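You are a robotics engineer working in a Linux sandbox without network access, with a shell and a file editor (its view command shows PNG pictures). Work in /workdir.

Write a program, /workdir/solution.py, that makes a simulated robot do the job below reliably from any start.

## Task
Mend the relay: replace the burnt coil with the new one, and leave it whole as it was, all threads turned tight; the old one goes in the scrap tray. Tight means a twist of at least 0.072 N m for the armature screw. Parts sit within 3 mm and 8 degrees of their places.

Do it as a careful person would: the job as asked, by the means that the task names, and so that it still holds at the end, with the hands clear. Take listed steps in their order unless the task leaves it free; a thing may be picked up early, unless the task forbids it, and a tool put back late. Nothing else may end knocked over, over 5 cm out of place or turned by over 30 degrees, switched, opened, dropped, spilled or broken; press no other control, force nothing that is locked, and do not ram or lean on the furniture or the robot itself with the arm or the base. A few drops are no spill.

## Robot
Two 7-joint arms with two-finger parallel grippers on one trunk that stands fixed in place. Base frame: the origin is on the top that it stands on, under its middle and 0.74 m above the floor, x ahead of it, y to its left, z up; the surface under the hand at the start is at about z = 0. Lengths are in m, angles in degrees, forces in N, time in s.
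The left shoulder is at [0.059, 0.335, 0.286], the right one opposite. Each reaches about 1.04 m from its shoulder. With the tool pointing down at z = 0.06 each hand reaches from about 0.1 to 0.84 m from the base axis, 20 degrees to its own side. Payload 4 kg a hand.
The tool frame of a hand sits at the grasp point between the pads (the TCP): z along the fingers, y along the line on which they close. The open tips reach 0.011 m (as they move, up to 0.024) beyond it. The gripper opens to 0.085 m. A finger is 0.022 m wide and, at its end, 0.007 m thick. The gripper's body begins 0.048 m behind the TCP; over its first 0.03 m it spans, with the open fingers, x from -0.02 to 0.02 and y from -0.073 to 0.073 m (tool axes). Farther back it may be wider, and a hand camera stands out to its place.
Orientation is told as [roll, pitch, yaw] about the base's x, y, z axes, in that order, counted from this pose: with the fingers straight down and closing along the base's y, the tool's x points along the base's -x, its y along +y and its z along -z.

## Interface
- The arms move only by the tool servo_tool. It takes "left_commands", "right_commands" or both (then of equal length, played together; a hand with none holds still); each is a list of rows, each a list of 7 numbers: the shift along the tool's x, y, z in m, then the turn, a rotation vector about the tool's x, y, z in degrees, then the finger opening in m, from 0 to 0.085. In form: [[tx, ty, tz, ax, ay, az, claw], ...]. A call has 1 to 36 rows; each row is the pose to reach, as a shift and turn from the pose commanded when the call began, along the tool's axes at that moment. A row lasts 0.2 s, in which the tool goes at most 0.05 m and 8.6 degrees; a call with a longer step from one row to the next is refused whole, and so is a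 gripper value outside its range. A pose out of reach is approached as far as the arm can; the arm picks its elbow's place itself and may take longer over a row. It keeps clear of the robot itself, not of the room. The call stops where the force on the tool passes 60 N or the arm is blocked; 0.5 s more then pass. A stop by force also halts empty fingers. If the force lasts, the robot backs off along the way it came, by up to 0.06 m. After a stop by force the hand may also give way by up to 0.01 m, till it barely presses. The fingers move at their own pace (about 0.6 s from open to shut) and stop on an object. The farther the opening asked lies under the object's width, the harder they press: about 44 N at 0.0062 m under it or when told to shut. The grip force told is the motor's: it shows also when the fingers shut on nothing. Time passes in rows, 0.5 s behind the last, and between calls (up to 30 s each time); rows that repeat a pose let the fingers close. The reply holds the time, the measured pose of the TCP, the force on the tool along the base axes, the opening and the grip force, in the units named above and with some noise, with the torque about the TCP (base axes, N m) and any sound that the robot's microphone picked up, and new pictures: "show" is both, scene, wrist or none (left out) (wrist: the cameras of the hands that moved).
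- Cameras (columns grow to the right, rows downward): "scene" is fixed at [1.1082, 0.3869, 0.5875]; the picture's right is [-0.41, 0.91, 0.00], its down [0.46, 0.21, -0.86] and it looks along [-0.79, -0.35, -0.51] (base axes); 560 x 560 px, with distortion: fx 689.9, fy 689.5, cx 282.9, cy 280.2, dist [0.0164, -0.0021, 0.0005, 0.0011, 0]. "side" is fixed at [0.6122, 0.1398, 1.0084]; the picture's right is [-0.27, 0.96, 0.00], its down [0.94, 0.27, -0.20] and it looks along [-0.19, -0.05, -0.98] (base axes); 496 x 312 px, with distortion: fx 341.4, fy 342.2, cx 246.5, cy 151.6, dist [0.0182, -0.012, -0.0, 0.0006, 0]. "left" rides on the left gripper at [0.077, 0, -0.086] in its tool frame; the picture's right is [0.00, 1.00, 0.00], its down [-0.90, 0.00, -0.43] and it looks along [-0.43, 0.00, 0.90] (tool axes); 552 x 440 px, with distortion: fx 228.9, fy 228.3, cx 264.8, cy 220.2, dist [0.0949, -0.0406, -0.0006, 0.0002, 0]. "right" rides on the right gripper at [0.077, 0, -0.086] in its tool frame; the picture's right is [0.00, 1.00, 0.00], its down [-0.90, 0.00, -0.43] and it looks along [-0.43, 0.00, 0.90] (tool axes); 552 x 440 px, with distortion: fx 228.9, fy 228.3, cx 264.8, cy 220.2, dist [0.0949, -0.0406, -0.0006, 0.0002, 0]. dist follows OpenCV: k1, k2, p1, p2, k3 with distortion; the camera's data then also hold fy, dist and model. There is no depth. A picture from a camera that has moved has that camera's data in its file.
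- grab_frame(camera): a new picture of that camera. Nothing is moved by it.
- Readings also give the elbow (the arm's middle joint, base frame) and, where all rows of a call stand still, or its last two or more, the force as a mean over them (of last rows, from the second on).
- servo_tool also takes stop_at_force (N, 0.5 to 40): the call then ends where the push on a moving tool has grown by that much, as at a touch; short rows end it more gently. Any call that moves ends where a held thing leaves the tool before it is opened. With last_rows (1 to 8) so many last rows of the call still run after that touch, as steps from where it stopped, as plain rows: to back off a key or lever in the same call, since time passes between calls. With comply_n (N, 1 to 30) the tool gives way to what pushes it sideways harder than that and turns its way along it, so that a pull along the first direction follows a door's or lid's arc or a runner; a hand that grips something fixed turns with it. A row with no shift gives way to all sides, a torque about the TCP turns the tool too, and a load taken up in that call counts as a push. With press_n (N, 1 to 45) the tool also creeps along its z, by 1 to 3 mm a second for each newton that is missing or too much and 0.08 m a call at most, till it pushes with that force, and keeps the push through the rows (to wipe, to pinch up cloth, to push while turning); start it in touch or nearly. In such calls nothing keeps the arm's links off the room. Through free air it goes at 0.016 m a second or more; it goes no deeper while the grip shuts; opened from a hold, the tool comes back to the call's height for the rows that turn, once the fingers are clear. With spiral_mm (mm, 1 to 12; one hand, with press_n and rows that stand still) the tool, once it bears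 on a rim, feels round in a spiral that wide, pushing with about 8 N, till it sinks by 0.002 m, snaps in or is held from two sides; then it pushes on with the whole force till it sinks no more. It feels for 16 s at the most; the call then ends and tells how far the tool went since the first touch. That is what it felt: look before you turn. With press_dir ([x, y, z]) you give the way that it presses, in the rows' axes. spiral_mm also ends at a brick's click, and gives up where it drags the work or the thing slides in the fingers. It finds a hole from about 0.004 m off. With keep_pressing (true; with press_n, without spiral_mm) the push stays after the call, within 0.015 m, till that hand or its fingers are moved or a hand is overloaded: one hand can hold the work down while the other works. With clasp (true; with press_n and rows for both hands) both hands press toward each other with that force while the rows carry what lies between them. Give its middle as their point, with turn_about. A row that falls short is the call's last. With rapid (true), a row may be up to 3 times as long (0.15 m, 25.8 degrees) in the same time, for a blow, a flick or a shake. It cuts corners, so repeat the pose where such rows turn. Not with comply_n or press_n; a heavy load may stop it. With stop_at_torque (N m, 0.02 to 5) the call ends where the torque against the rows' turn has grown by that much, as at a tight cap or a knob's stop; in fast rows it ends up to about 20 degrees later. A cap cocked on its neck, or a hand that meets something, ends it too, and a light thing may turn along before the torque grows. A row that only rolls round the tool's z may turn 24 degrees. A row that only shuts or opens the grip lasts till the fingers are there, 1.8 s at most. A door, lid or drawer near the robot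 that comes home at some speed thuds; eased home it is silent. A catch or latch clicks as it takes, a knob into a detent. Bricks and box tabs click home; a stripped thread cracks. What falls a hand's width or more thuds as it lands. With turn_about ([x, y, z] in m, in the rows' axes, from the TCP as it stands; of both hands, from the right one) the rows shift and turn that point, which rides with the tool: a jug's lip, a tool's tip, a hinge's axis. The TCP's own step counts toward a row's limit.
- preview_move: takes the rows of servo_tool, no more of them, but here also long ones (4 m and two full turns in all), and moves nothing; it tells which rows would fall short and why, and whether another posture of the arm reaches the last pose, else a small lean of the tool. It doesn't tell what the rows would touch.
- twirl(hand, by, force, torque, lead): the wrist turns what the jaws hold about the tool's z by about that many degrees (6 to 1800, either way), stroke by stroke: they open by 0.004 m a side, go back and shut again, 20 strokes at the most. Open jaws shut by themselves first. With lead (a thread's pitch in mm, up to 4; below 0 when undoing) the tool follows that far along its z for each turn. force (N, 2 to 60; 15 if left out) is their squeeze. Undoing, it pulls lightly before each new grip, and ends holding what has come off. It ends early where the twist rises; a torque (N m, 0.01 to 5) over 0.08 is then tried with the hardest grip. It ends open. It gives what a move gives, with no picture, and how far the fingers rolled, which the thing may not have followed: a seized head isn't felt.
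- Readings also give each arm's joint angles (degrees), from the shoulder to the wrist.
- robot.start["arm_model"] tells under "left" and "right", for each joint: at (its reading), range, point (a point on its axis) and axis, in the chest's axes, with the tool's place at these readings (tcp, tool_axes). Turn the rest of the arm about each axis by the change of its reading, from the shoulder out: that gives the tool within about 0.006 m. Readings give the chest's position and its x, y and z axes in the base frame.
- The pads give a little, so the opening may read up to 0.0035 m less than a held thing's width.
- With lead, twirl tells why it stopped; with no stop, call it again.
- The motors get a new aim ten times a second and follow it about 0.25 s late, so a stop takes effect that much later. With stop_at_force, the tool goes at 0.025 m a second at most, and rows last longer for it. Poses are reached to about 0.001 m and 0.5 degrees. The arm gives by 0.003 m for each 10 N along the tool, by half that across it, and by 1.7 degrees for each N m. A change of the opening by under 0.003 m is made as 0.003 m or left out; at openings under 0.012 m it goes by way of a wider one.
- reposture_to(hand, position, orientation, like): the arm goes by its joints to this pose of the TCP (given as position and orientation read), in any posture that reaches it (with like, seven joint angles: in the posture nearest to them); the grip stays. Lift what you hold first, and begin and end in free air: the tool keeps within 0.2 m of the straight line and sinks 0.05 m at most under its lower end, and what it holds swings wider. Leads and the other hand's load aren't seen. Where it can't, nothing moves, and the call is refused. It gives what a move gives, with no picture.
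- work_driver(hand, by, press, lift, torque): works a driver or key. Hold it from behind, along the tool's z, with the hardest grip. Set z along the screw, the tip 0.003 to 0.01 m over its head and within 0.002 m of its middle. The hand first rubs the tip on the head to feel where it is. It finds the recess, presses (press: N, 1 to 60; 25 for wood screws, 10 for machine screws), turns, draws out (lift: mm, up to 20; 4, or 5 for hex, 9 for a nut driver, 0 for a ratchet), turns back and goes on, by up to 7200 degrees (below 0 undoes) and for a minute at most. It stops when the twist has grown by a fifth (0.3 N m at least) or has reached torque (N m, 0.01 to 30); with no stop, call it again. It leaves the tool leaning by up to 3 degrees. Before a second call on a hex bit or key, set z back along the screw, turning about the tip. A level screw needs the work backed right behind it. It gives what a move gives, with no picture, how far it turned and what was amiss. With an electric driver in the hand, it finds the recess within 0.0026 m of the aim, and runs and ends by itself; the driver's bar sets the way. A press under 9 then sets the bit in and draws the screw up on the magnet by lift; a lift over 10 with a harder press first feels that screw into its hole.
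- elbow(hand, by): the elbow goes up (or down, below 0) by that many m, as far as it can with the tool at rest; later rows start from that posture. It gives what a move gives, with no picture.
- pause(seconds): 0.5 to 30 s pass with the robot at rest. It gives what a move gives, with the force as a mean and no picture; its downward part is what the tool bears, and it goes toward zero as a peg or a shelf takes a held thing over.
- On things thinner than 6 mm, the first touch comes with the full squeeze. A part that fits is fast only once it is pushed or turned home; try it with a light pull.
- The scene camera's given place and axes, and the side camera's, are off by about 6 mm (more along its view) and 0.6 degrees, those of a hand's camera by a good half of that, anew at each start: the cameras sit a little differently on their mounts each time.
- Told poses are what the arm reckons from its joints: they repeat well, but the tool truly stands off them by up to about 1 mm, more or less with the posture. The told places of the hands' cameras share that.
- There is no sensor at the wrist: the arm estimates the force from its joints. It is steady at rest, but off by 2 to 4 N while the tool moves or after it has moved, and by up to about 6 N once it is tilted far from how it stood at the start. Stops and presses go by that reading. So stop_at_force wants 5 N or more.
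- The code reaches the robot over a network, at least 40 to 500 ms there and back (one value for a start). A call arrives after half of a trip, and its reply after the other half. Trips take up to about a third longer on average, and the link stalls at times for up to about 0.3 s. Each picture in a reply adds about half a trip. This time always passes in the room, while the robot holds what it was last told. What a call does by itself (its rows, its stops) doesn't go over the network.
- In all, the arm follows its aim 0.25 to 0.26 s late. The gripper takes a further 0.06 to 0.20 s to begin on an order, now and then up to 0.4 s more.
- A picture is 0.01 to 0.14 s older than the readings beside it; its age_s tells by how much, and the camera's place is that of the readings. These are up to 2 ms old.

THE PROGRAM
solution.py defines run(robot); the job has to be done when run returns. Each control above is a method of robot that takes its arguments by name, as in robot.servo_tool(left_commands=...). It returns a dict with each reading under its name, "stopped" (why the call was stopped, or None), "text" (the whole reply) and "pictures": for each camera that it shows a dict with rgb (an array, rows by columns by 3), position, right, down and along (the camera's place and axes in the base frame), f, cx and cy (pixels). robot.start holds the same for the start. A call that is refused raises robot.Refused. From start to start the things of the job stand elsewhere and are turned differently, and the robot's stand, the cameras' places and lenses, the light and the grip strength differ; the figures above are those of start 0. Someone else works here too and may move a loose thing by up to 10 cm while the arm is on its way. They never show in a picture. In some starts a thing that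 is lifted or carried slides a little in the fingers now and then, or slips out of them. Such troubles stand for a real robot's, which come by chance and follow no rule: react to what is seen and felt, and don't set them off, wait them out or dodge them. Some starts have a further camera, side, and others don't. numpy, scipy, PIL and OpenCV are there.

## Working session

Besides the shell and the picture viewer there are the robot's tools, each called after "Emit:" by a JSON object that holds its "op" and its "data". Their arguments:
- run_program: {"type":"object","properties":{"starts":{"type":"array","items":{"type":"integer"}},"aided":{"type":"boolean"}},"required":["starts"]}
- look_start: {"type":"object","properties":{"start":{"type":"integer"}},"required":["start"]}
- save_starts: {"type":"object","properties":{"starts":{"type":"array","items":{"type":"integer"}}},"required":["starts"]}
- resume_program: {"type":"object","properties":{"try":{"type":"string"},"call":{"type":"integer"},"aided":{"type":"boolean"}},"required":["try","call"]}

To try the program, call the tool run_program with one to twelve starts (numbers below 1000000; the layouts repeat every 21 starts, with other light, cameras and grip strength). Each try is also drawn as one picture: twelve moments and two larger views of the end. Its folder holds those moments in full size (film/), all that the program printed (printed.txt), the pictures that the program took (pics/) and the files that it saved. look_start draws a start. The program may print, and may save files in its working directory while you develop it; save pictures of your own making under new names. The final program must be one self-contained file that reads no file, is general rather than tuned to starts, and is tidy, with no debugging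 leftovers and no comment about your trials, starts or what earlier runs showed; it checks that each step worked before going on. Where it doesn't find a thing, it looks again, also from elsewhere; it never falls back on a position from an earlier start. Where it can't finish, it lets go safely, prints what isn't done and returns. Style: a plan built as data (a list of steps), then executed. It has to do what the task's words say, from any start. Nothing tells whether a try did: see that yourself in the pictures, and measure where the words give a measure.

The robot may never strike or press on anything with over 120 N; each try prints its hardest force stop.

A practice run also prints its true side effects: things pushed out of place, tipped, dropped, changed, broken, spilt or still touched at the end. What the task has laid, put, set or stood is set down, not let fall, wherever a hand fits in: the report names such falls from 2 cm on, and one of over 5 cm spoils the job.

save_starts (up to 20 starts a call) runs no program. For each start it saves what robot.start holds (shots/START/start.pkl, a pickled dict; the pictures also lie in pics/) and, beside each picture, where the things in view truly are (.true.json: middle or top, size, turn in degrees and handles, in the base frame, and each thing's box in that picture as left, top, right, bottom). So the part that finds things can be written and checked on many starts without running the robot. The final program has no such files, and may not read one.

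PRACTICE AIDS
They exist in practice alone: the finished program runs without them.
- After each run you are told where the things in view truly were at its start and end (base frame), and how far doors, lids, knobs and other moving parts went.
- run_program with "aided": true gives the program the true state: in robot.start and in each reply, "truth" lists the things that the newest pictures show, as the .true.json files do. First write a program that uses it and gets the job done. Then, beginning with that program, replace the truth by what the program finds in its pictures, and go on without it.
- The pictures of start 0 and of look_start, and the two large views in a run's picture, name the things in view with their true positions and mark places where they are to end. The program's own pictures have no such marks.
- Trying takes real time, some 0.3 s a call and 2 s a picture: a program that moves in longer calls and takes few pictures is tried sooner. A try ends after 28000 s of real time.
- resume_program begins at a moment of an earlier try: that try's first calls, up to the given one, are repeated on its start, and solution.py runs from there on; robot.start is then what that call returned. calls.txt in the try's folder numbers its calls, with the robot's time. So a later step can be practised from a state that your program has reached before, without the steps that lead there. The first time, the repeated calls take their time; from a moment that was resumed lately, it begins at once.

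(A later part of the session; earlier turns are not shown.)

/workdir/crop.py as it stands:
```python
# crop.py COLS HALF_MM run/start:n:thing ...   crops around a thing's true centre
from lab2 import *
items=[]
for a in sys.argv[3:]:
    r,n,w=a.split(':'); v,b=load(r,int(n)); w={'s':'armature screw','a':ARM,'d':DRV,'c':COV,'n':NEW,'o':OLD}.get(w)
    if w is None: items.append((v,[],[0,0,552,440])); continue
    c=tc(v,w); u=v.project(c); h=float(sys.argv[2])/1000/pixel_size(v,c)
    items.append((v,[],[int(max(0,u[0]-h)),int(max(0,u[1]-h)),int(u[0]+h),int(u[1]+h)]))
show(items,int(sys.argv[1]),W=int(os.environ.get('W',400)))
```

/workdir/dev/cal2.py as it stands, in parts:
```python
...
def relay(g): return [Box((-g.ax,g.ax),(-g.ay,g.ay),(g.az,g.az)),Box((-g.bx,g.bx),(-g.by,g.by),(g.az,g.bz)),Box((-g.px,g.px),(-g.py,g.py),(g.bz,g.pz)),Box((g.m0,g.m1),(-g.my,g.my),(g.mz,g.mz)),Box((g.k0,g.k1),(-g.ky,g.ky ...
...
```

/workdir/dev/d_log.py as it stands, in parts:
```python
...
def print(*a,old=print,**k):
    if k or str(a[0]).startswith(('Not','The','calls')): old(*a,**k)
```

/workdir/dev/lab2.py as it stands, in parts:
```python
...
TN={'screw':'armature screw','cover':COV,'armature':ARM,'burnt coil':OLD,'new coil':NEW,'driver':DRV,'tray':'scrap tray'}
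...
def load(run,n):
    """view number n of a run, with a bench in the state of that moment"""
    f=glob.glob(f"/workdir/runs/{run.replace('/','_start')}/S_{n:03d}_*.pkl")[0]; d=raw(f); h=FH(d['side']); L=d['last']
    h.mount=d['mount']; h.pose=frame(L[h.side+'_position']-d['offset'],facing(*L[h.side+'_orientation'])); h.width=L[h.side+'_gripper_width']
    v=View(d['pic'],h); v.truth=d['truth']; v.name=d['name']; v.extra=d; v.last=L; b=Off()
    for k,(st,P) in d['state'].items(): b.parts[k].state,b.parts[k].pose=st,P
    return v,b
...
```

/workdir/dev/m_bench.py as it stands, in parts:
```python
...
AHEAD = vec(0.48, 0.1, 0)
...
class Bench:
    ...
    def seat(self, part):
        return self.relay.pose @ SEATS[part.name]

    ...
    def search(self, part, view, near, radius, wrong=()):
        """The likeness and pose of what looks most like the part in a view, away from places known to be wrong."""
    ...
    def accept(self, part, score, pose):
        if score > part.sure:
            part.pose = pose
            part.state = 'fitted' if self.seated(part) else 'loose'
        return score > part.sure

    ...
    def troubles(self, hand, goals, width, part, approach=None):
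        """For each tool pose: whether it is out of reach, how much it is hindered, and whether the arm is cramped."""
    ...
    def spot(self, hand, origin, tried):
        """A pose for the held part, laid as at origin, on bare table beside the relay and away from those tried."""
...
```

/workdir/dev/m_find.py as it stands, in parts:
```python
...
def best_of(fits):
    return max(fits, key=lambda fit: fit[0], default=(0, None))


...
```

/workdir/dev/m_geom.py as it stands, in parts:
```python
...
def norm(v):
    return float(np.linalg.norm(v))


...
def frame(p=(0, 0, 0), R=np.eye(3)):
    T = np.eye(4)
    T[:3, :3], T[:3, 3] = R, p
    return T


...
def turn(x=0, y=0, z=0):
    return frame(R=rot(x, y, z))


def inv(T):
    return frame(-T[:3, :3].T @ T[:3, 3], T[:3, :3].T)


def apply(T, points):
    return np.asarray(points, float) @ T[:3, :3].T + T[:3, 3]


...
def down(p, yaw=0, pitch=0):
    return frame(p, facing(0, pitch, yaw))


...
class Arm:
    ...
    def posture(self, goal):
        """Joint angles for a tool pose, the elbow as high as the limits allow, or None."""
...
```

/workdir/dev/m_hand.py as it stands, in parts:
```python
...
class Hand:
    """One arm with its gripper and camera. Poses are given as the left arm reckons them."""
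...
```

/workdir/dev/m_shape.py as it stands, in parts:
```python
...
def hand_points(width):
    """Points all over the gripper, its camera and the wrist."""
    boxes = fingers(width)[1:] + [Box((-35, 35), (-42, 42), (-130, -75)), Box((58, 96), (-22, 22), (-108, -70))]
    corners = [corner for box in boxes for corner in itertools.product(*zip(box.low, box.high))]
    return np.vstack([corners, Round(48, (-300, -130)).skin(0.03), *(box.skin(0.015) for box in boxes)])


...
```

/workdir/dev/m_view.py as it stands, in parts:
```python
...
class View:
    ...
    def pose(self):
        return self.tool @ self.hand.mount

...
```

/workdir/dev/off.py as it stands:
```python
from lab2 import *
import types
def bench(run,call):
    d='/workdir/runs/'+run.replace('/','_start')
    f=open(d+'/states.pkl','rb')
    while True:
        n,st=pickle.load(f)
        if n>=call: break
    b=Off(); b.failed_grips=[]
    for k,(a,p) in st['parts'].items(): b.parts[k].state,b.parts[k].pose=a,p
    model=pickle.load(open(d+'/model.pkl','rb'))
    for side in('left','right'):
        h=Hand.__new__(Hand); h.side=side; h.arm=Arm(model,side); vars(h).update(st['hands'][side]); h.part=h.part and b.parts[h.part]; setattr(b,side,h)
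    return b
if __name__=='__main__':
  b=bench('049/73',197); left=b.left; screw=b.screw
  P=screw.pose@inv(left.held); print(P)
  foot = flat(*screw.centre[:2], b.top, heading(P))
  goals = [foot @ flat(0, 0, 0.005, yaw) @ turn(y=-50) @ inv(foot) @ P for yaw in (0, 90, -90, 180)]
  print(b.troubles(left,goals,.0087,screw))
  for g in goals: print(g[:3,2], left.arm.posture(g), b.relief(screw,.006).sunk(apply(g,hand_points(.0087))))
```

```bash
cd /workdir && nproc && cat > /tmp/a.py <<'E'
from off import *
b=bench('049/73',198); left=b.left; screw=b.screw
b.overviews=[load('047/73',n)[0] for n in (1,2,3)]
Hand.pose=property(lambda s:s.P); Hand.width=property(lambda s:.0087); left.P=screw.pose@inv(left.held)
tilted = turn(y=-50) @ down((0, 0, 0), 180) @ left.held
place = b.spot(left, frame((0, 0, 0.005) - apply(tilted, (0, 0, screw.high[2]))) @ tilted, [])
g=place@inv(left.held)
print(place, g, b.troubles(left,[g],.0087,screw), left.arm.posture(g), apply(g,hand_points(.0087))[:,2].min(), apply(place,screw.points)[:,2].min(), b.top)
E
./py /tmp/a.py
cat > /tmp/reg3.py <<'E'
from lab2 import *
from multiprocessing import Pool
def one(r):
    try:
        ov=[load(r,n)[0] for n in (1,2,3)]; v4,b=load(r,4); v8,_=load(r,8); v9,b9=load(r,9)
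    except Exception as e: return f'{r} {e}'
    for p in b.parts.values(): p.state='lost'; p.pose=None
    s,P=best_of(b.search(b.relay,v,AHEAD,.6) for v in ov)
    R=b9.relay.pose; out=f"{r} relay {s:.2f} {norm((P-R)[:2,3])*1e3:.0f}"
    b.relay.pose=R; b.relay.state='loose'
    for p in (b.cover,b.armature,b.burnt): p.pose,p.state=b.seat(p),'fitted'
    for v in ov+[v4,v8]: v.hand.mount=v9.hand.mount
    for p in (b.tray,b.driver,b.coil):
        s,P=best_of(b.search(p,v,AHEAD,.6) for v in ov+[v4,v8])
        t=v8.truth.get(TN[p.name]); e=norm(apply(P,p.middle)-t['centre'])*1e3 if t and P is not None else -1
        out+=f' | {p.name} {s:.2f} {e:.0f}'+(' <<<' if s<.5 or e>12 else ''); b.accept(p,s,P)
    return out
runs=sorted(d.split('/')[-1].replace('_start','/') for k in ('047','043','044','045','042','041','040') for d in glob.glob(f'/workdir/runs/{k}_start*') if glob.glob(d+'/S_001_survey.pkl'))
with Pool(4) as p:
    for o in p.imap(one,runs): print(o,flush=True)
E
time ./py /tmp/reg3.py
```

```text
2
[[-0.02  1.   -0.    0.44]
 [ 0.65  0.02 -0.76  0.19]
 [-0.76 -0.02 -0.65  0.01]
 [ 0.    0.    0.    1.  ]] [[-0.   -1.   -0.    0.44]
 [-0.64  0.   -0.77  0.19]
 [ 0.77 -0.   -0.64  0.03]
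 [ 0.    0.    0.    1.  ]] [(False, 0, np.False_)] [-15.17  53.77   0.   116.51 -67.5   53.15 168.25] 0.0018429480266434588 0.002365632338878921 -0.0005411754496297385
044/63 relay 0.71 2 | tray 0.78 1 | driver 0.65 4 | new coil 0.70 9
044/64 relay 0.80 2 | tray 0.76 1 | driver 0.63 4 | new coil 0.74 14 <<<
044/65 relay 0.78 1 | tray 0.78 1 | driver 0.62 4 | new coil 0.70 2
044/66 relay 0.74 4 | tray 0.77 0 | driver 0.65 3 | new coil 0.68 15 <<<
044/68 relay 0.79 8 | tray 0.78 1 | driver 0.66 3 | new coil 0.72 13 <<<
044/69 relay 0.68 5 | tray 0.78 1 | driver 0.60 3 | new coil 0.65 1
044/70 relay 0.74 2 | tray 0.79 1 | driver 0.62 3 | new coil 0.68 4
044/71 relay 0.69 3 | tray 0.76 1 | driver 0.59 4 | new coil 0.57 2
044/72 relay 0.80 6 | tray 0.70 1 | driver 0.70 3 | new coil 0.57 11
047/66 relay 0.74 4 | tray 0.77 0 | driver 0.65 3 | new coil 0.67 15 <<<
047/73 relay 0.71 5 | tray 0.71 1 | driver 0.59 3 | new coil 0.67 2
047/74 relay 0.79 5 | tray 0.76 0 | driver 0.57 4 | new coil 0.62 1
047/75 relay 0.78 6 | tray 0.70 2 | driver 0.61 5 | new coil 0.74 15 <<<
047/76 relay 0.76 4 | tray 0.74 2 | driver 0.67 3 | new coil 0.65 3
047/77 relay 0.72 3 | tray 0.76 1 | driver 0.61 4 | new coil 0.59 0
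047/78 relay 0.80 6 | tray 0.79 0 | driver 0.62 4 | new coil 0.70 2
047/79 relay 0.76 6 | tray 0.78 1 | driver 0.60 3 | new coil 0.63 18 <<<
047/80 relay 0.73 2 | tray 0.71 1 | driver 0.43 5 <<< | new coil 0.54 9
047/81 relay 0.69 5 | tray 0.74 1 | driver 0.50 3 <<< | new coil 0.63 14 <<<
047/82 relay 0.82 2 | tray 0.77 2 | driver 0.54 6 | new coil 0.66 17 <<<
047/88 relay 0.83 2 | tray 0.77 1 | driver 0.62 4 | new coil 0.65 2
real	3m38.902s
user	6m56.201s
sys	0m1.350s
```

```bash
cd /workdir && echo "MOST_SETBACKS=10" > dev/x_short.py && ./mk d_log.py x_short.py && rm -rf /tmp/dev_bak_051 && cp -r dev /tmp/dev_bak_051
```

```text
2266 solution.py
smoke ok
```

Emit:
{"op": "run_program", "data": {"starts": [82,88,84,85,86,89,90,91,92,93,94,101], "aided": true}}

```text
start 82: the program ran to its end; ended at 1688 s after 688 calls; force stops 0; side effects: none; picture: runs/051_start82/film.png
truly, at the start (base frame, m): coil middle [0.813, 0.036, 0.029], turned 101.0 degrees; relay armature middle [0.502, 0.07, 0.084], turned -180.0 degrees; armature screw middle [0.475, 0.07, 0.077], turned -180.0 degrees; relay cover middle [0.5, 0.07, 0.06], turned -180.0 degrees; burnt coil middle [0.506, 0.07, 0.053], turned -180.0 degrees; scrap tray top [0.254, 0.007, 0.004], turned -172.0 degrees; leaflet middle [0.484, -0.224, 0.133], turned -179.0 degrees; scrap tray middle [0.254, 0.007, 0.015], turned -172.0 degrees; cross screwdriver middle [0.217, 0.191, 0.015], turned 30.0 degrees
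truly, at the end (base frame, m): coil middle [0.506, 0.07, 0.053], turned 1.0 degrees; relay armature middle [0.503, 0.07, 0.084], turned -180.0 degrees; armature screw middle [0.475, 0.07, 0.077], turned 29.0 degrees; relay cover middle [0.5, 0.07, 0.06], turned -180.0 degrees; burnt coil middle [0.268, 0.009, 0.025], turned -172.0 degrees; scrap tray top [0.254, 0.007, 0.004], turned -172.0 degrees; leaflet middle [0.484, -0.224, 0.133], turned -179.0 degrees
The relay is mended.
calls 688 time 1687.5

start 88: the program ran to its end; ended at 3967 s after 1790 calls; force stops 0; side effects: none; picture: runs/051_start88/film.png
truly, at the start (base frame, m): coil middle [0.864, 0.262, 0.024], turned 140.0 degrees; relay armature middle [0.552, 0.12, 0.084], turned 180.0 degrees; armature screw middle [0.525, 0.12, 0.077], turned 180.0 degrees; relay cover middle [0.55, 0.12, 0.06], turned 180.0 degrees; burnt coil middle [0.556, 0.12, 0.053], turned 180.0 degrees; scrap tray top [0.31, -0.008, 0.004], turned -167.0 degrees; cross screwdriver middle [0.332, 0.174, 0.015], turned -36.0 degrees; leaflet middle [0.669, -0.081, 0.133], turned 176.0 degrees; scrap tray middle [0.31, -0.008, 0.015], turned -167.0 degrees
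truly, at the end (base frame, m): coil middle [0.556, 0.12, 0.053], turned -180.0 degrees; relay armature middle [0.552, 0.119, 0.084], turned -180.0 degrees; armature screw middle [0.525, 0.12, 0.081], turned -109.0 degrees; relay cover middle [0.621, 0.32, 0.036], turned 180.0 degrees; burnt coil middle [0.324, -0.005, 0.025], turned -167.0 degrees; scrap tray top [0.31, -0.008, 0.004], turned -167.0 degrees; cross screwdriver middle [0.331, 0.175, 0.015], turned -36.0 degrees; scrap tray middle [0.31, -0.008, 0.015], turned -167.0 degrees; leaflet middle [0.669, -0.081, 0.133], turned 176.0 degrees
Not done: tighten the armature screw; put the screwdriver back again; snap the cover on; take the hands clear
calls 1780 time 3966.9

start 84: the program ran to its end; ended at 2215 s after 909 calls; force stops 0; side effects: none; picture: runs/051_start84/film.png
truly, at the start (base frame, m): coil middle [0.709, 0.009, 0.029], turned -149.0 degrees; relay armature middle [0.452, 0.07, 0.084], turned 180.0 degrees; armature screw middle [0.425, 0.07, 0.077], turned 180.0 degrees; relay cover middle [0.45, 0.07, 0.06], turned 180.0 degrees; burnt coil middle [0.456, 0.07, 0.053], turned 180.0 degrees; scrap tray top [0.221, -0.025, 0.004], turned 161.0 degrees; leaflet middle [0.414, -0.254, 0.133], turned -177.0 degrees; scrap tray middle [0.221, -0.025, 0.015], turned 161.0 degrees; cross screwdriver middle [0.232, 0.132, 0.015], turned 0.0 degrees; kitting board middle [0.726, 0.061, 0.008], turned 160.0 degrees
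truly, at the end (base frame, m): coil middle [0.456, 0.069, 0.053], turned 180.0 degrees; relay armature middle [0.452, 0.07, 0.084], turned 180.0 degrees; armature screw middle [0.425, 0.07, 0.077], turned -55.0 degrees; relay cover middle [0.45, 0.07, 0.06], turned -180.0 degrees; burnt coil middle [0.237, -0.03, 0.025], turned 161.0 degrees; scrap tray top [0.221, -0.025, 0.004], turned 161.0 degrees; leaflet middle [0.414, -0.254, 0.133], turned -177.0 degrees
The relay is mended.
calls 909 time 2214.6

start 85: the program ran to its end; ended at 1510 s after 648 calls; force stops 0; side effects: none; picture: runs/051_start85/film.png
truly, at the start (base frame, m): coil middle [0.71, 0.095, 0.029], turned 120.0 degrees; relay armature middle [0.502, 0.07, 0.084], turned 180.0 degrees; armature screw middle [0.475, 0.07, 0.077], turned 180.0 degrees; relay cover middle [0.5, 0.07, 0.06], turned 180.0 degrees; burnt coil middle [0.506, 0.07, 0.053], turned 180.0 degrees; scrap tray top [0.178, 0.007, 0.004], turned 171.0 degrees; leaflet middle [0.401, -0.2, 0.133], turned 170.0 degrees; cross screwdriver middle [0.188, 0.196, 0.015], turned -14.0 degrees; scrap tray middle [0.178, 0.007, 0.015], turned 171.0 degrees
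truly, at the end (base frame, m): coil middle [0.506, 0.069, 0.053], turned -180.0 degrees; relay armature middle [0.502, 0.07, 0.084], turned -180.0 degrees; armature screw middle [0.475, 0.07, 0.077], turned 103.0 degrees; relay cover middle [0.5, 0.07, 0.06], turned 180.0 degrees; burnt coil middle [0.192, 0.006, 0.025], turned 171.0 degrees; scrap tray top [0.178, 0.007, 0.004], turned 171.0 degrees; leaflet middle [0.401, -0.2, 0.133], turned 170.0 degrees
The relay is mended.
calls 648 time 1509.6

start 86: the program ran to its end; ended at 1867 s after 767 calls; force stops 0; side effects: none; picture: runs/051_start86/film.png
truly, at the start (base frame, m): coil middle [0.681, 0.166, 0.021], turned 48.0 degrees; relay armature middle [0.502, 0.07, 0.084], turned 180.0 degrees; armature screw middle [0.475, 0.07, 0.077], turned 180.0 degrees; relay cover middle [0.5, 0.07, 0.06], turned 180.0 degrees; burnt coil middle [0.506, 0.07, 0.053], turned 180.0 degrees; scrap tray top [0.242, -0.063, 0.004], turned -178.0 degrees; leaflet middle [0.59, -0.188, 0.133], turned -177.0 degrees; scrap tray middle [0.242, -0.063, 0.015], turned -178.0 degrees; cross screwdriver middle [0.23, 0.053, 0.015], turned -6.0 degrees
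truly, at the end (base frame, m): coil middle [0.506, 0.07, 0.053], turned 1.0 degrees; relay armature middle [0.502, 0.069, 0.083], turned 180.0 degrees; armature screw middle [0.475, 0.07, 0.077], turned 18.0 degrees; relay cover middle [0.5, 0.07, 0.06], turned -180.0 degrees; burnt coil middle [0.256, -0.062, 0.025], turned -178.0 degrees; scrap tray top [0.242, -0.063, 0.004], turned -178.0 degrees; leaflet middle [0.59, -0.188, 0.133], turned -177.0 degrees
The relay is mended.
calls 767 time 1866.9

start 89: the program ran to its end; ended at 1730 s after 767 calls; force stops 0; side effects: none; picture: runs/051_start89/film.png
truly, at the start (base frame, m): coil middle [0.692, 0.152, 0.029], turned 61.0 degrees; relay armature middle [0.502, 0.12, 0.084], turned 180.0 degrees; armature screw middle [0.475, 0.12, 0.077], turned 180.0 degrees; relay cover middle [0.5, 0.12, 0.06], turned 180.0 degrees; burnt coil middle [0.506, 0.12, 0.053], turned 180.0 degrees; scrap tray top [0.229, -0.014, 0.004], turned -163.0 degrees; leaflet middle [0.63, -0.154, 0.133], turned 163.0 degrees; scrap tray middle [0.229, -0.014, 0.015], turned -163.0 degrees
truly, at the end (base frame, m): coil middle [0.507, 0.12, 0.053], turned -1.0 degrees; relay armature middle [0.502, 0.12, 0.084], turned -180.0 degrees; armature screw middle [0.475, 0.12, 0.077], turned 106.0 degrees; relay cover middle [0.5, 0.12, 0.06], turned 180.0 degrees; burnt coil middle [0.243, -0.01, 0.025], turned -162.0 degrees; scrap tray top [0.229, -0.014, 0.004], turned -163.0 degrees; leaflet middle [0.63, -0.154, 0.133], turned 163.0 degrees
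The relay is mended.
calls 767 time 1729.5

start 90: the program ran to its end; ended at 1577 s after 555 calls; force stops 0; side effects: none; picture: runs/051_start90/film.png
truly, at the start (base frame, m): coil middle [0.691, 0.051, 0.021], turned -112.0 degrees; relay armature middle [0.552, 0.07, 0.084], turned -180.0 degrees; armature screw middle [0.525, 0.07, 0.077], turned -180.0 degrees; relay cover middle [0.55, 0.07, 0.06], turned -180.0 degrees; burnt coil middle [0.556, 0.07, 0.053], turned -180.0 degrees; scrap tray top [0.232, 0.01, 0.004], turned -170.0 degrees; leaflet middle [0.436, -0.235, 0.133], turned -168.0 degrees; cross screwdriver middle [0.314, 0.207, 0.015], turned 15.0 degrees; scrap tray middle [0.232, 0.01, 0.015], turned -170.0 degrees
truly, at the end (base frame, m): coil middle [0.556, 0.07, 0.053], turned -180.0 degrees; relay armature middle [0.552, 0.07, 0.084], turned 180.0 degrees; armature screw middle [0.525, 0.07, 0.077], turned 26.0 degrees; relay cover middle [0.55, 0.07, 0.06], turned 180.0 degrees; burnt coil middle [0.247, 0.012, 0.025], turned -170.0 degrees; scrap tray top [0.232, 0.01, 0.004], turned -170.0 degrees; leaflet middle [0.436, -0.235, 0.133], turned -168.0 degrees; cross screwdriver middle [0.314, 0.207, 0.015], turned 15.0 degrees
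The relay is mended.
calls 555 time 1576.8

start 91: the program ran to its end; ended at 1606 s after 694 calls; force stops 0; side effects: none; picture: runs/051_start91/film.png
truly, at the start (base frame, m): coil middle [0.843, 0.182, 0.021], turned -175.0 degrees; relay armature middle [0.502, 0.07, 0.084], turned -180.0 degrees; armature screw middle [0.475, 0.07, 0.077], turned -180.0 degrees; relay cover middle [0.5, 0.07, 0.06], turned -180.0 degrees; burnt coil middle [0.506, 0.07, 0.053], turned -180.0 degrees; scrap tray top [0.329, -0.003, 0.004], turned 169.0 degrees; leaflet middle [0.46, -0.241, 0.133], turned -166.0 degrees; scrap tray middle [0.329, -0.003, 0.015], turned 169.0 degrees; cross screwdriver middle [0.228, 0.203, 0.015], turned -25.0 degrees
truly, at the end (base frame, m): coil middle [0.506, 0.07, 0.053], turned -179.0 degrees; relay armature middle [0.502, 0.07, 0.084], turned -180.0 degrees; armature screw middle [0.475, 0.07, 0.077], turned -156.0 degrees; relay cover middle [0.5, 0.07, 0.06], turned -180.0 degrees; burnt coil middle [0.342, -0.006, 0.025], turned 169.0 degrees; scrap tray top [0.329, -0.003, 0.004], turned 169.0 degrees; leaflet middle [0.46, -0.241, 0.133], turned -166.0 degrees; cross screwdriver middle [0.225, 0.205, 0.015], turned -26.0 degrees
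The relay is mended.
calls 694 time 1605.6

start 92: the program ran to its end; ended at 1529 s after 619 calls; force stops 0; side effects: none; picture: runs/051_start92/film.png
truly, at the start (base frame, m): coil middle [0.764, 0.204, 0.024], turned 30.0 degrees; relay armature middle [0.502, 0.07, 0.084], turned 180.0 degrees; armature screw middle [0.475, 0.07, 0.077], turned 180.0 degrees; relay cover middle [0.5, 0.07, 0.06], turned 180.0 degrees; burnt coil middle [0.506, 0.07, 0.053], turned 180.0 degrees; scrap tray top [0.238, -0.035, 0.004], turned 150.0 degrees; leaflet middle [0.572, -0.239, 0.133], turned -166.0 degrees; cross screwdriver middle [0.31, 0.224, 0.015], turned -34.0 degrees; scrap tray middle [0.238, -0.035, 0.015], turned 150.0 degrees
truly, at the end (base frame, m): coil middle [0.506, 0.07, 0.053], turned 0.0 degrees; relay armature middle [0.502, 0.07, 0.084], turned -180.0 degrees; armature screw middle [0.475, 0.07, 0.077], turned -61.0 degrees; relay cover middle [0.5, 0.07, 0.06], turned -180.0 degrees; burnt coil middle [0.251, -0.042, 0.025], turned 150.0 degrees; scrap tray top [0.238, -0.035, 0.004], turned 150.0 degrees; leaflet middle [0.572, -0.239, 0.133], turned -166.0 degrees; cross screwdriver middle [0.309, 0.224, 0.015], turned -35.0 degrees
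The relay is mended.
calls 619 time 1529.1

start 93: the program ran to its end; ended at 1495 s after 643 calls; force stops 0; side effects: none; picture: runs/051_start93/film.png
truly, at the start (base frame, m): coil middle [0.79, 0.258, 0.021], turned -97.0 degrees; relay armature middle [0.402, 0.07, 0.084], turned -180.0 degrees; armature screw middle [0.375, 0.07, 0.077], turned -180.0 degrees; relay cover middle [0.4, 0.07, 0.06], turned -180.0 degrees; burnt coil middle [0.406, 0.07, 0.053], turned -180.0 degrees; scrap tray top [0.14, 0.002, 0.004], turned 166.0 degrees; leaflet middle [0.406, -0.237, 0.133], turned -165.0 degrees; kitting board middle [0.68, 0.03, 0.008], turned -180.0 degrees; scrap tray middle [0.14, 0.002, 0.015], turned 166.0 degrees
truly, at the end (base frame, m): coil middle [0.406, 0.07, 0.053], turned 179.0 degrees; relay armature middle [0.402, 0.071, 0.084], turned -179.0 degrees; armature screw middle [0.375, 0.07, 0.077], turned -146.0 degrees; relay cover middle [0.4, 0.07, 0.06], turned 180.0 degrees; burnt coil middle [0.154, -0.001, 0.025], turned 166.0 degrees; scrap tray top [0.14, 0.002, 0.004], turned 166.0 degrees; leaflet middle [0.406, -0.237, 0.133], turned -165.0 degrees
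The relay is mended.
calls 643 time 1495.1

start 94: the program ran to its end; ended at 1190 s after 502 calls; force stops 0; side effects: none; picture: runs/051_start94/film.png
truly, at the start (base frame, m): coil middle [0.647, -0.001, 0.029], turned -1.0 degrees; relay armature middle [0.502, 0.07, 0.084], turned -180.0 degrees; armature screw middle [0.475, 0.07, 0.077], turned -180.0 degrees; relay cover middle [0.5, 0.07, 0.06], turned -180.0 degrees; burnt coil middle [0.506, 0.07, 0.053], turned -180.0 degrees; scrap tray top [0.195, -0.072, 0.004], turned 177.0 degrees; leaflet middle [0.495, -0.228, 0.133], turned 177.0 degrees; cross screwdriver middle [0.286, 0.162, 0.015], turned 32.0 degrees; scrap tray middle [0.195, -0.072, 0.015], turned 177.0 degrees
truly, at the end (base frame, m): coil middle [0.506, 0.07, 0.053], turned 0.0 degrees; relay armature middle [0.501, 0.071, 0.087], turned 180.0 degrees; armature screw middle [0.475, 0.065, 0.084], turned -111.0 degrees; relay cover middle [0.621, 0.27, 0.036], turned -180.0 degrees; burnt coil middle [0.211, -0.073, 0.025], turned 177.0 degrees; scrap tray top [0.195, -0.072, 0.004], turned 177.0 degrees; cross screwdriver middle [0.285, 0.161, 0.015], turned 32.0 degrees; leaflet middle [0.495, -0.228, 0.133], turned 177.0 degrees
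Not done: put the armature on; tighten the armature screw; put the screwdriver back again; snap the cover on; take the hands clear
calls 502 time 1190.2

start 101: the program ran to its end; ended at 1636 s after 668 calls; force stops 0; side effects: none; picture: runs/051_start101/film.png
truly, at the start (base frame, m): coil middle [0.812, 0.109, 0.024], turned -123.0 degrees; relay armature middle [0.402, 0.07, 0.084], turned 180.0 degrees; armature screw middle [0.375, 0.07, 0.077], turned 180.0 degrees; relay cover middle [0.4, 0.07, 0.06], turned 180.0 degrees; burnt coil middle [0.406, 0.07, 0.053], turned 180.0 degrees; scrap tray top [0.178, -0.119, 0.004], turned -178.0 degrees; leaflet middle [0.533, -0.209, 0.133], turned -178.0 degrees; scrap tray middle [0.178, -0.119, 0.015], turned -178.0 degrees
truly, at the end (base frame, m): coil middle [0.406, 0.07, 0.053], turned 0.0 degrees; relay armature middle [0.402, 0.07, 0.084], turned -180.0 degrees; armature screw middle [0.375, 0.07, 0.077], turned -157.0 degrees; relay cover middle [0.4, 0.07, 0.06], turned 180.0 degrees; burnt coil middle [0.193, -0.118, 0.025], turned -178.0 degrees; scrap tray top [0.178, -0.119, 0.004], turned -178.0 degrees; leaflet middle [0.533, -0.209, 0.133], turned -178.0 degrees
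The relay is mended.
calls 668 time 1635.6
```

```bash
cd /workdir; for s in 82 88 84 85 86 89 90 91 92 93 94 101; do echo "--- $s"; grep -E "TROUBLE" runs/051_start$s/log.txt | cut -c1-170; done
```

```text
--- 82
--- 88
[1729 t3882] TROUBLE Retry the screw does not follow the driver ['tighten_screw:2052', 'strokes:2031']
[1732 t3887] TROUBLE Retry the right hand fell short of its goal ['tighten_screw:2052', 'strokes:2007', 'gauge_tip:1932', 'watch_screw:1901', 'travel:273', 'move:258']
[1735 t3890] TROUBLE Retry the right hand fell short of its goal ['tighten_screw:2052', 'strokes:2007', 'gauge_tip:1932', 'watch_screw:1901', 'travel:273', 'move:258']
[1738 t3892] TROUBLE Retry the right hand fell short of its goal ['tighten_screw:2052', 'strokes:2007', 'gauge_tip:1932', 'watch_screw:1901', 'travel:273', 'move:258']
[1741 t3895] TROUBLE Retry the right hand fell short of its goal ['tighten_screw:2052', 'strokes:2007', 'gauge_tip:1932', 'watch_screw:1901', 'travel:273', 'move:258']
[1744 t3898] TROUBLE Retry the right hand fell short of its goal ['tighten_screw:2052', 'strokes:2007', 'gauge_tip:1932', 'watch_screw:1901', 'travel:273', 'move:258']
[1747 t3901] TROUBLE Retry the right hand fell short of its goal ['tighten_screw:2052', 'strokes:2007', 'gauge_tip:1932', 'watch_screw:1901', 'travel:273', 'move:258']
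[1750 t3904] TROUBLE Retry the right hand fell short of its goal ['tighten_screw:2052', 'strokes:2007', 'gauge_tip:1932', 'watch_screw:1901', 'travel:273', 'move:258']
[1753 t3907] TROUBLE Retry the right hand fell short of its goal ['tighten_screw:2052', 'strokes:2007', 'gauge_tip:1932', 'watch_screw:1901', 'travel:273', 'move:258']
[1756 t3910] TROUBLE Retry the right hand fell short of its goal ['tighten_screw:2052', 'strokes:2007', 'gauge_tip:1932', 'watch_screw:1901', 'travel:273', 'move:258']
[1759 t3913] TROUBLE Retry the right hand fell short of its goal ['tighten_screw:2052', 'strokes:2007', 'gauge_tip:1932', 'watch_screw:1901', 'travel:273', 'move:258']
--- 84
[291 t767] TROUBLE Retry the new coil has been moved ['ready_coil:1603']
[339 t876] TROUBLE Unscrew the screw still holds the armature ['set_aside:1583', 'lift:1576']
--- 85
--- 86
[378 t979] TROUBLE Retry the new coil does not go into its socket ['fit_coil:1678']
[438 t1115] TROUBLE Retry the armature does not lie on its posts with the screw standing in its hole ['fit_armature:1779', 'lay_armature_on:1803']
--- 89
--- 90
--- 91
--- 92
--- 93
[270 t691] TROUBLE Slipped the new coil slipped from the left hand ['ready_coil:1593', 'set_aside:1584', 'set_down:1504', 'bring:1437', 'hover:1428', 'carry:1424', 'move:
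--- 94
[56 t199] TROUBLE Slipped the driver slipped from the right hand ['undo_screw:2038', 'fetch_driver:1881', 'travel:275', 'check_hold:210']
[502 t1190] TROUBLE Stuck the screw is nowhere to be seen ['fit_armature:1781', 'replace_screw:1706', 'lay_screw:1687', 'find:1198']
--- 101
```

```bash
cd /workdir && W=200 ./lg 051/94 300 510 | cut -c1-200 | tail -150
```

```text
[300 t738] match new coil loose 068_pick 0.84 d [-0.25 0.54 -0.78] err [-2.24 -0.95 0.05] yaw -0.7 tilt 1/0
[301 t742] close left True 0.0349 [-0.5, -0.1, 0.1] [-0.3, 5.1, 150.2] q [30. 60. 0. 57. -0. 58. 0.]
[302 t744] INHAND coil left [-0.69 -1.84 18.22] belief [-1.31 0. 18.51] yaw -1.0 tilt 0 z 0.042
[303 t745] spot new coil [480. 258.9 0.91] 45
[310 t762] lower new coil -0.8 [480.3 259.5] q [-5. 39. -16. 112. 11. 29. 56.] err [-0.61 -0.9 0.05] yaw -0.7 tilt 0/0
[311 t764] AT coil [0.481, 0.26, 0.021] yaw -44.0 tilt 0
[313 t766] match new coil parked 071_release 0.62 d [0.41 -0.6 0.] err [-0.2 -1.5 0.84] yaw -1.7 tilt 0/0
[317 t774] match new coil parked 072_ready_coil 0.57 d [0.44 -0.36 0.] err [0.24 -1.86 0.84] yaw -0.9 tilt 0/0
[317 t774] tabs 072_ready_coil 0.461 true side 89
[321 t783] match new coil parked 073_ready_coil 0.71 d [-0.33 0.56 0.] err [-0.09 -1.31 0.84] yaw -0.2 tilt 0/0
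[321 t783] tabs 073_ready_coil 0.048 true side 0
[322 t785] == set_aside
[325 t795] match armature fitted 074_pick 0.72 d [0.78 -0.16 0.] err [-0.73 -1.27 0.21] yaw -0.7 tilt 0/0
[326 t797] match armature fitted 075_pick 0.79 d [0.6 -0.33 0.] err [-0.12 -1.6 0.21] yaw -0.0 tilt 0/0
[330 t804] match armature fitted 076_pick 0.81 d [0.11 0.13 0.] err [-0.02 -1.47 0.21] yaw 0.0 tilt 0/0
[332 t808] close left True 0.0221 [-1.1, 0.5, 1.3] [-0.3, 0.0, -0.1] q [28. 40. -3. 88. 2. 52. 148.]
[333 t811] INHAND relay armature left [5.8 1.8 20.29] belief [6.22 0. 19.48] yaw -180.0 tilt 0 z 0.095
[335 t813] spot armature [544.49 188.9 0.91] 0
[340 t826] lower armature -0.3 [545.2 189.2] q [12. 46. -7. 94. 7. 40. 158.] err [-0.02 -1.89 -0.08] yaw -0.1 tilt 0/0
[341 t828] AT relay armature [0.539, 0.191, 0.007] yaw -180.0 tilt 0
[343 t830] match armature parked 080_release 0.83 d [-0.63 0.21 0.] err [-0.65 -1.68 0.23] yaw -0.1 tilt 0/0
[343 t830] == scrap_coil
[351 t852] close left True 0.0336 [-1.3, -1.0, 0.6] [0.1, -0.1, 179.9] q [30. 43. 0. 90. -0. 47. -30.]
[352 t854] INHAND burnt coil left [1.8 -1.14 19.] belief [0.23 0. 18.68] yaw -180.0 tilt 0 z 0.066
[354 t862] match tray loose 081_scrap_coil 0.77 d [-0.33 -0.11 0.] err [-1.23 -0.37 0.01] yaw -0.5 tilt 0/0
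[358 t871] lower burnt coil 0.3 [208.5 -73.5] q [69. 38. -1. 109. 1. 33. -67.] err [-2.28 -0.58 0.62] yaw -0.3 tilt 0/0
[359 t872] AT burnt coil [0.211, -0.073, 0.025] yaw 177.0 tilt 0
[361 t875] match burnt coil parked 083_release 0.61 d [0.3 -0.04 0.] err [-1.97 -0.32 0.32] yaw -0.4 tilt 0/0
[361 t875] == fit_coil
[365 t884] match new coil parked 084_pick 0.62 d [-0.27 -0.54 0.] err [-0.36 -1.85 0.84] yaw -6.1 tilt 0/0
[366 t889] match new coil parked 085_pick 0.66 d [-0.06 0.12 0.] err [-0.41 -1.73 0.84] yaw -1.8 tilt 0/0
[372 t898] match new coil parked 086_pick 0.69 d [-0.03 0.03 0.] err [-0.45 -1.7 0.84] yaw -0.2 tilt 0/0
[373 t900] close left True 0.0363 [-0.5, -0.7, 1.5] [0.0, 0.2, 134.5] q [8. 40. -1. 110. 2. 30. 35.]
[374 t902] INHAND coil left [-0.67 -1.76 5.9] belief [-0.26 0. 4.86] yaw -44.0 tilt 0 z 0.033
[381 t919] lower new coil 1.0 [504.9 68.7] q [38. 44. 12. 91. -11. 46. -21.] err [-1.35 -1.3 0.84] yaw -0.2 tilt 0/2
[382 t921] press 12 {} [505.1 68.5 59.6] [-4.6, 1.1, 10.4]
[383 t922] AT coil [0.506, 0.07, 0.053] yaw 0.0 tilt 0
[385 t925] match new coil fitted 088_release 0.67 d [-0.09 -0.19 0.] err [-1.6 -1.3 0.82] yaw 0.4 tilt 0/0
[385 t925] == fit_armature
[389 t939] match armature parked 089_pick 0.81 d [-0.48 -0.09 0.] err [-0.5 -1.98 0.23] yaw -0.5 tilt 0/0
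[390 t944] match armature parked 090_pick 0.84 d [-0.13 -0.09 0.] err [-0.15 -1.98 0.23] yaw -0.2 tilt 0/0
[396 t953] match armature parked 091_pick 0.82 d [-0.28 0.13 0.] err [-0.29 -1.76 0.23] yaw -0.2 tilt 0/0
[400 t962] close left True 0.0221 [1.3, -1.3, 0.6] [-0.3, -0.1, 0.1] q [12. 46. -6. 94. 6. 40. 159.]
[400 t962] hole 091_pick 0.36 [-2. -2.]
[401 t963] INHAND relay armature left [6.73 1.82 19.78] belief [6.05 0. 19.16] yaw -180.0 tilt 0 z 0.019
[405 t972] head 093_head_off 0.85 off [-1.1 -0.1] to hole [-0.64 0.5 4.] true [0.51 1.04] [0.08, 0.093] 1
[407 t976] head 094_head_off 0.85 off [-1.1 -0.1] to hole [-0.34 -0.4 3.7] true [0.51 0.04] [0.08, 0.093] 1
[409 t979] head 095_head_off 0.86 off [-1.1 -0.1] to hole [0.06 -0.3 3.6] true [1.51 0.04] [0.08, 0.093] 1
[411 t983] head 096_head_off 0.85 off [-1.1 -0.1] to hole [0.06 0.9 3.7] true [1.51 1.04] [0.08, 0.093] 1
[413 t986] head 097_head_off 0.86 off [-1.1 -0.1] to hole [-0.14 -0.5 4.5] true [1.51 0.04] [0.081, 0.094] 1
[415 t990] head 098_head_off 0.86 off [-1.1 -0.1] to hole [0.16 -0.1 3.6] true [1.51 0.04] [0.08, 0.093] 1
[417 t993] head 099_head_off 0.70 off [-2.8 1.1] to hole [-1.64 0.9 0.8] true [1.51 -3.96] [0.077, 0.09] 0
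[419 t995] head 100_head_off 0.71 off [-0.5 -5.2] to hole [0.36 -5.3 3.7] true [1.51 -3.96] [0.08, 0.093] 0
[421 t998] head 101_head_off 0.70 off [-2.8 1.1] to hole [-1.84 0.9 1.2] true [1.51 -3.96] [0.077, 0.09] 0
[423 t1001] head 102_head_off 0.69 off [-2.8 1.1] to hole [-1.64 1. 3.3] true [2.51 -3.96] [0.08, 0.093] 0
[425 t1004] head 103_head_off 0.71 off [-2.7 1.2] to hole [-0.44 0.5 4.5] true [3.51 -4.96] [0.081, 0.094] 0
[427 t1008] head 104_head_off 0.72 off [-0.3 -5.2] to hole [1.56 -6.1 3.7] true [2.51 -4.96] [0.08, 0.093] 0
[429 t1011] head 105_head_off 0.72 off [-0.3 -5.2] to hole [-0.54 -5.9 3.9] true [0.51 -4.96] [0.08, 0.093] 0
[431 t1015] head 106_head_off 0.74 off [-0.3 -5.2] to hole [-0.94 -5.3 4.3] true [0.51 -4.96] [0.08, 0.093] 0
[433 t1018] head 107_head_off 0.71 off [-0.2 -5.3] to hole [-0.64 -5.4 1.] true [0.51 -4.96] [0.077, 0.09] 0
[435 t1021] head 108_head_off 0.70 off [0.3 -5.2] to hole [-0.84 -5.4 0.] true [-0.49 -3.96] [0.077, 0.091] 4
[438 t1026] lower armature 2.7 [507.4 68.8] q [27. 40. -6. 88. 6. 51. 146.] err [-0.42 -1.14 -0.13] yaw -0.3 tilt 1/6
[439 t1026] head 109_head_off 0.82 off [1. -5.2] to hole [1.36 -4.72 0.] true [0.51 -3.96] [0.077, 0.091] 7
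[440 t1028] AT relay armature [0.501, 0.071, 0.087] yaw 180.0 tilt 6
[442 t1031] match armature fitted 110_release 0.79 d [1.27 0.52 0.] err [0.76 -1.59 -2.79] yaw -0.2 tilt 0/6
[442 t1031] hole 110_release 0.86 [-0.4 0.8]
[445 t1041] match screw lost 111_find 0.58 d [0.36 0.14 0.] err [-120.07 143.07 -79.79] yaw -38.8 tilt 0/2
[445 t1041] match screw lost 111_find 0.38 d [0. -2.83 0.] err [212.31 226.32 -76.59] yaw 81.0 tilt 106/2
[445 t1041] search screw 111_find 0.58 [354.93 208.07 4.21] err [-120.07 143.07 -79.79] yaw -38.8 tilt 0/2
[449 t1048] match screw lost 112_find 0.55 d [6.76 2.07 0.] err [-113.31 145.14 -79.79] yaw -38.9 tilt 0/2
[453 t1055] match screw lost 113_find 0.60 d [8.26 0.7 0.] err [-111.81 143.77 -79.79] yaw -39.0 tilt 0/2
[457 t1061] match screw lost 114_find 0.49 d [0. -0. 0.] err [37.09 -85.68 -79.79] yaw 81.0 tilt 0/2
[457 t1061] search screw 114_find 0.49 [512.09 -20.68 4.21] err [37.09 -85.68 -79.79] yaw 81.0 tilt 0/2
[461 t1076] search screw 115_find 0.29 [298.19 133.22 4.21] err [-176.81 68.22 -79.79] yaw -39.3 tilt 0/2
[464 t1084] match screw lost 116_find 0.34 d [-5.03 5.03 0.] err [-245.02 -194.71 -79.79] yaw 51.0 tilt 0/2
[464 t1084] search screw 116_find 0.33 [235. -134.73 4.21] err [-240. -199.73 -79.79] yaw 51.0 tilt 0/2
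[466 t1095] match screw lost 117_find 0.38 d [-4.14 7.81 0.] err [-228.59 -193.11 -79.79] yaw 66.0 tilt 0/2
[466 t1095] match screw lost 117_find 0.34 d [0.47 4.33 0.] err [-194.96 -147.94 -76.59] yaw 81.0 tilt 106/2
[466 t1095] search screw 117_find 0.36 [250.54 -135.92 4.21] err [-224.46 -200.92 -79.79] yaw 51.0 tilt 0/2
[468 t1101] match screw lost 118_find 0.51 d [-0.81 -0.37 0.] err [217.38 263.11 -79.79] yaw 80.9 tilt 0/2
[468 t1101] match screw lost 118_find 0.46 d [0. -0.1 0.] err [220.79 261.71 -76.59] yaw -69.0 tilt 106/2
[468 t1101] search screw 118_find 0.51 [692.38 328.11 4.21] err [217.38 263.11 -79.79] yaw 80.9 tilt 0/2
[470 t1104] search screw 119_find 0.00 None 
[472 t1108] search screw 120_find 0.30 [682.69 315.17 4.21] err [207.69 250.17 -79.79] yaw -84.0 tilt 0/2
[474 t1119] match screw lost 121_find 0.51 d [-6.16 -4.53 0.] err [-152.94 118.82 -79.79] yaw -39.3 tilt 0/2
[474 t1119] match screw lost 121_find 0.45 d [-0.51 -1.79 0.] err [-161.6 111.91 -76.59] yaw -84.0 tilt 106/2
[474 t1119] search screw 121_find 0.49 [328.21 188.35 4.21] err [-146.79 123.35 -79.79] yaw -39.1 tilt 0/2
[477 t1126] search screw 122_lay_screw 0.00 None 
[481 t1130] search screw 123_find 0.00 None 
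[485 t1138] search screw 124_find 0.00 None 
[489 t1148] search screw 125_find 0.00 None 
[492 t1156] search screw 126_find 0.00 None 
[494 t1167] match screw lost 127_find 0.34 d [0. 0. 0.] err [-223.87 -201.07 -79.79] yaw 51.0 tilt 0/2
[494 t1167] search screw 127_find 0.34 [251.13 -136.07 4.21] err [-223.87 -201.07 -79.79] yaw 51.0 tilt 0/2
[496 t1172] match screw lost 128_find 0.50 d [0.56 -0.19 0.] err [222.19 262.89 -79.79] yaw 80.9 tilt 0/2
[496 t1172] match screw lost 128_find 0.43 d [0.81 -4.38 0.] err [220.45 259.48 -76.59] yaw -69.0 tilt 106/2
[496 t1172] search screw 128_find 0.50 [697.19 327.89 4.21] err [222.19 262.89 -79.79] yaw 80.9 tilt 0/2
[498 t1175] search screw 129_find 0.00 None 
[500 t1179] search screw 130_find 0.00 None 
[502 t1190] match screw lost 131_find 0.37 d [0. 0. 0.] err [-182.95 -201.78 -79.79] yaw 6.0 tilt 0/2
[502 t1190] match screw lost 131_find 0.35 d [0. 0. 0.] err [-194.2 -230.95 -76.59] yaw -69.0 tilt 106/2
[502 t1190] search screw 131_find 0.37 [292.05 -136.78 4.21] err [-182.95 -201.78 -79.79] yaw 6.0 tilt 0/2
[502 t1190] TROUBLE Stuck the screw is nowhere to be seen ['fit_armature:1781', 'replace_screw:1706', 'lay_screw:1687', 'find:1198']
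[502 t1190] == recover
[502 t1190] END {'coil': ([0.506, 0.07, 0.053], 0.0, 0), 'relay armature': ([0.501, 0.071, 0.087], 180.0, 6), 'armature screw': ([0.475, 0.065, 0.084], -111.0, 2), 'relay cover': ([0.621, 0.27, 0.036]
```

```bash
cd /workdir && W=400 ./py crop.py 4 16 051/94:91:s 051/94:98:s 051/94:99:s 051/94:100:s 051/94:104:s 051/94:108:s 051/94:109:s 051/94:110:s; grep -n "armature\|screw" runs/051_start94/printed.txt | head
```

```text
1:Not done: put the armature on; tighten the armature screw; put the screwdriver back again; snap the cover on; take the hands clear
```

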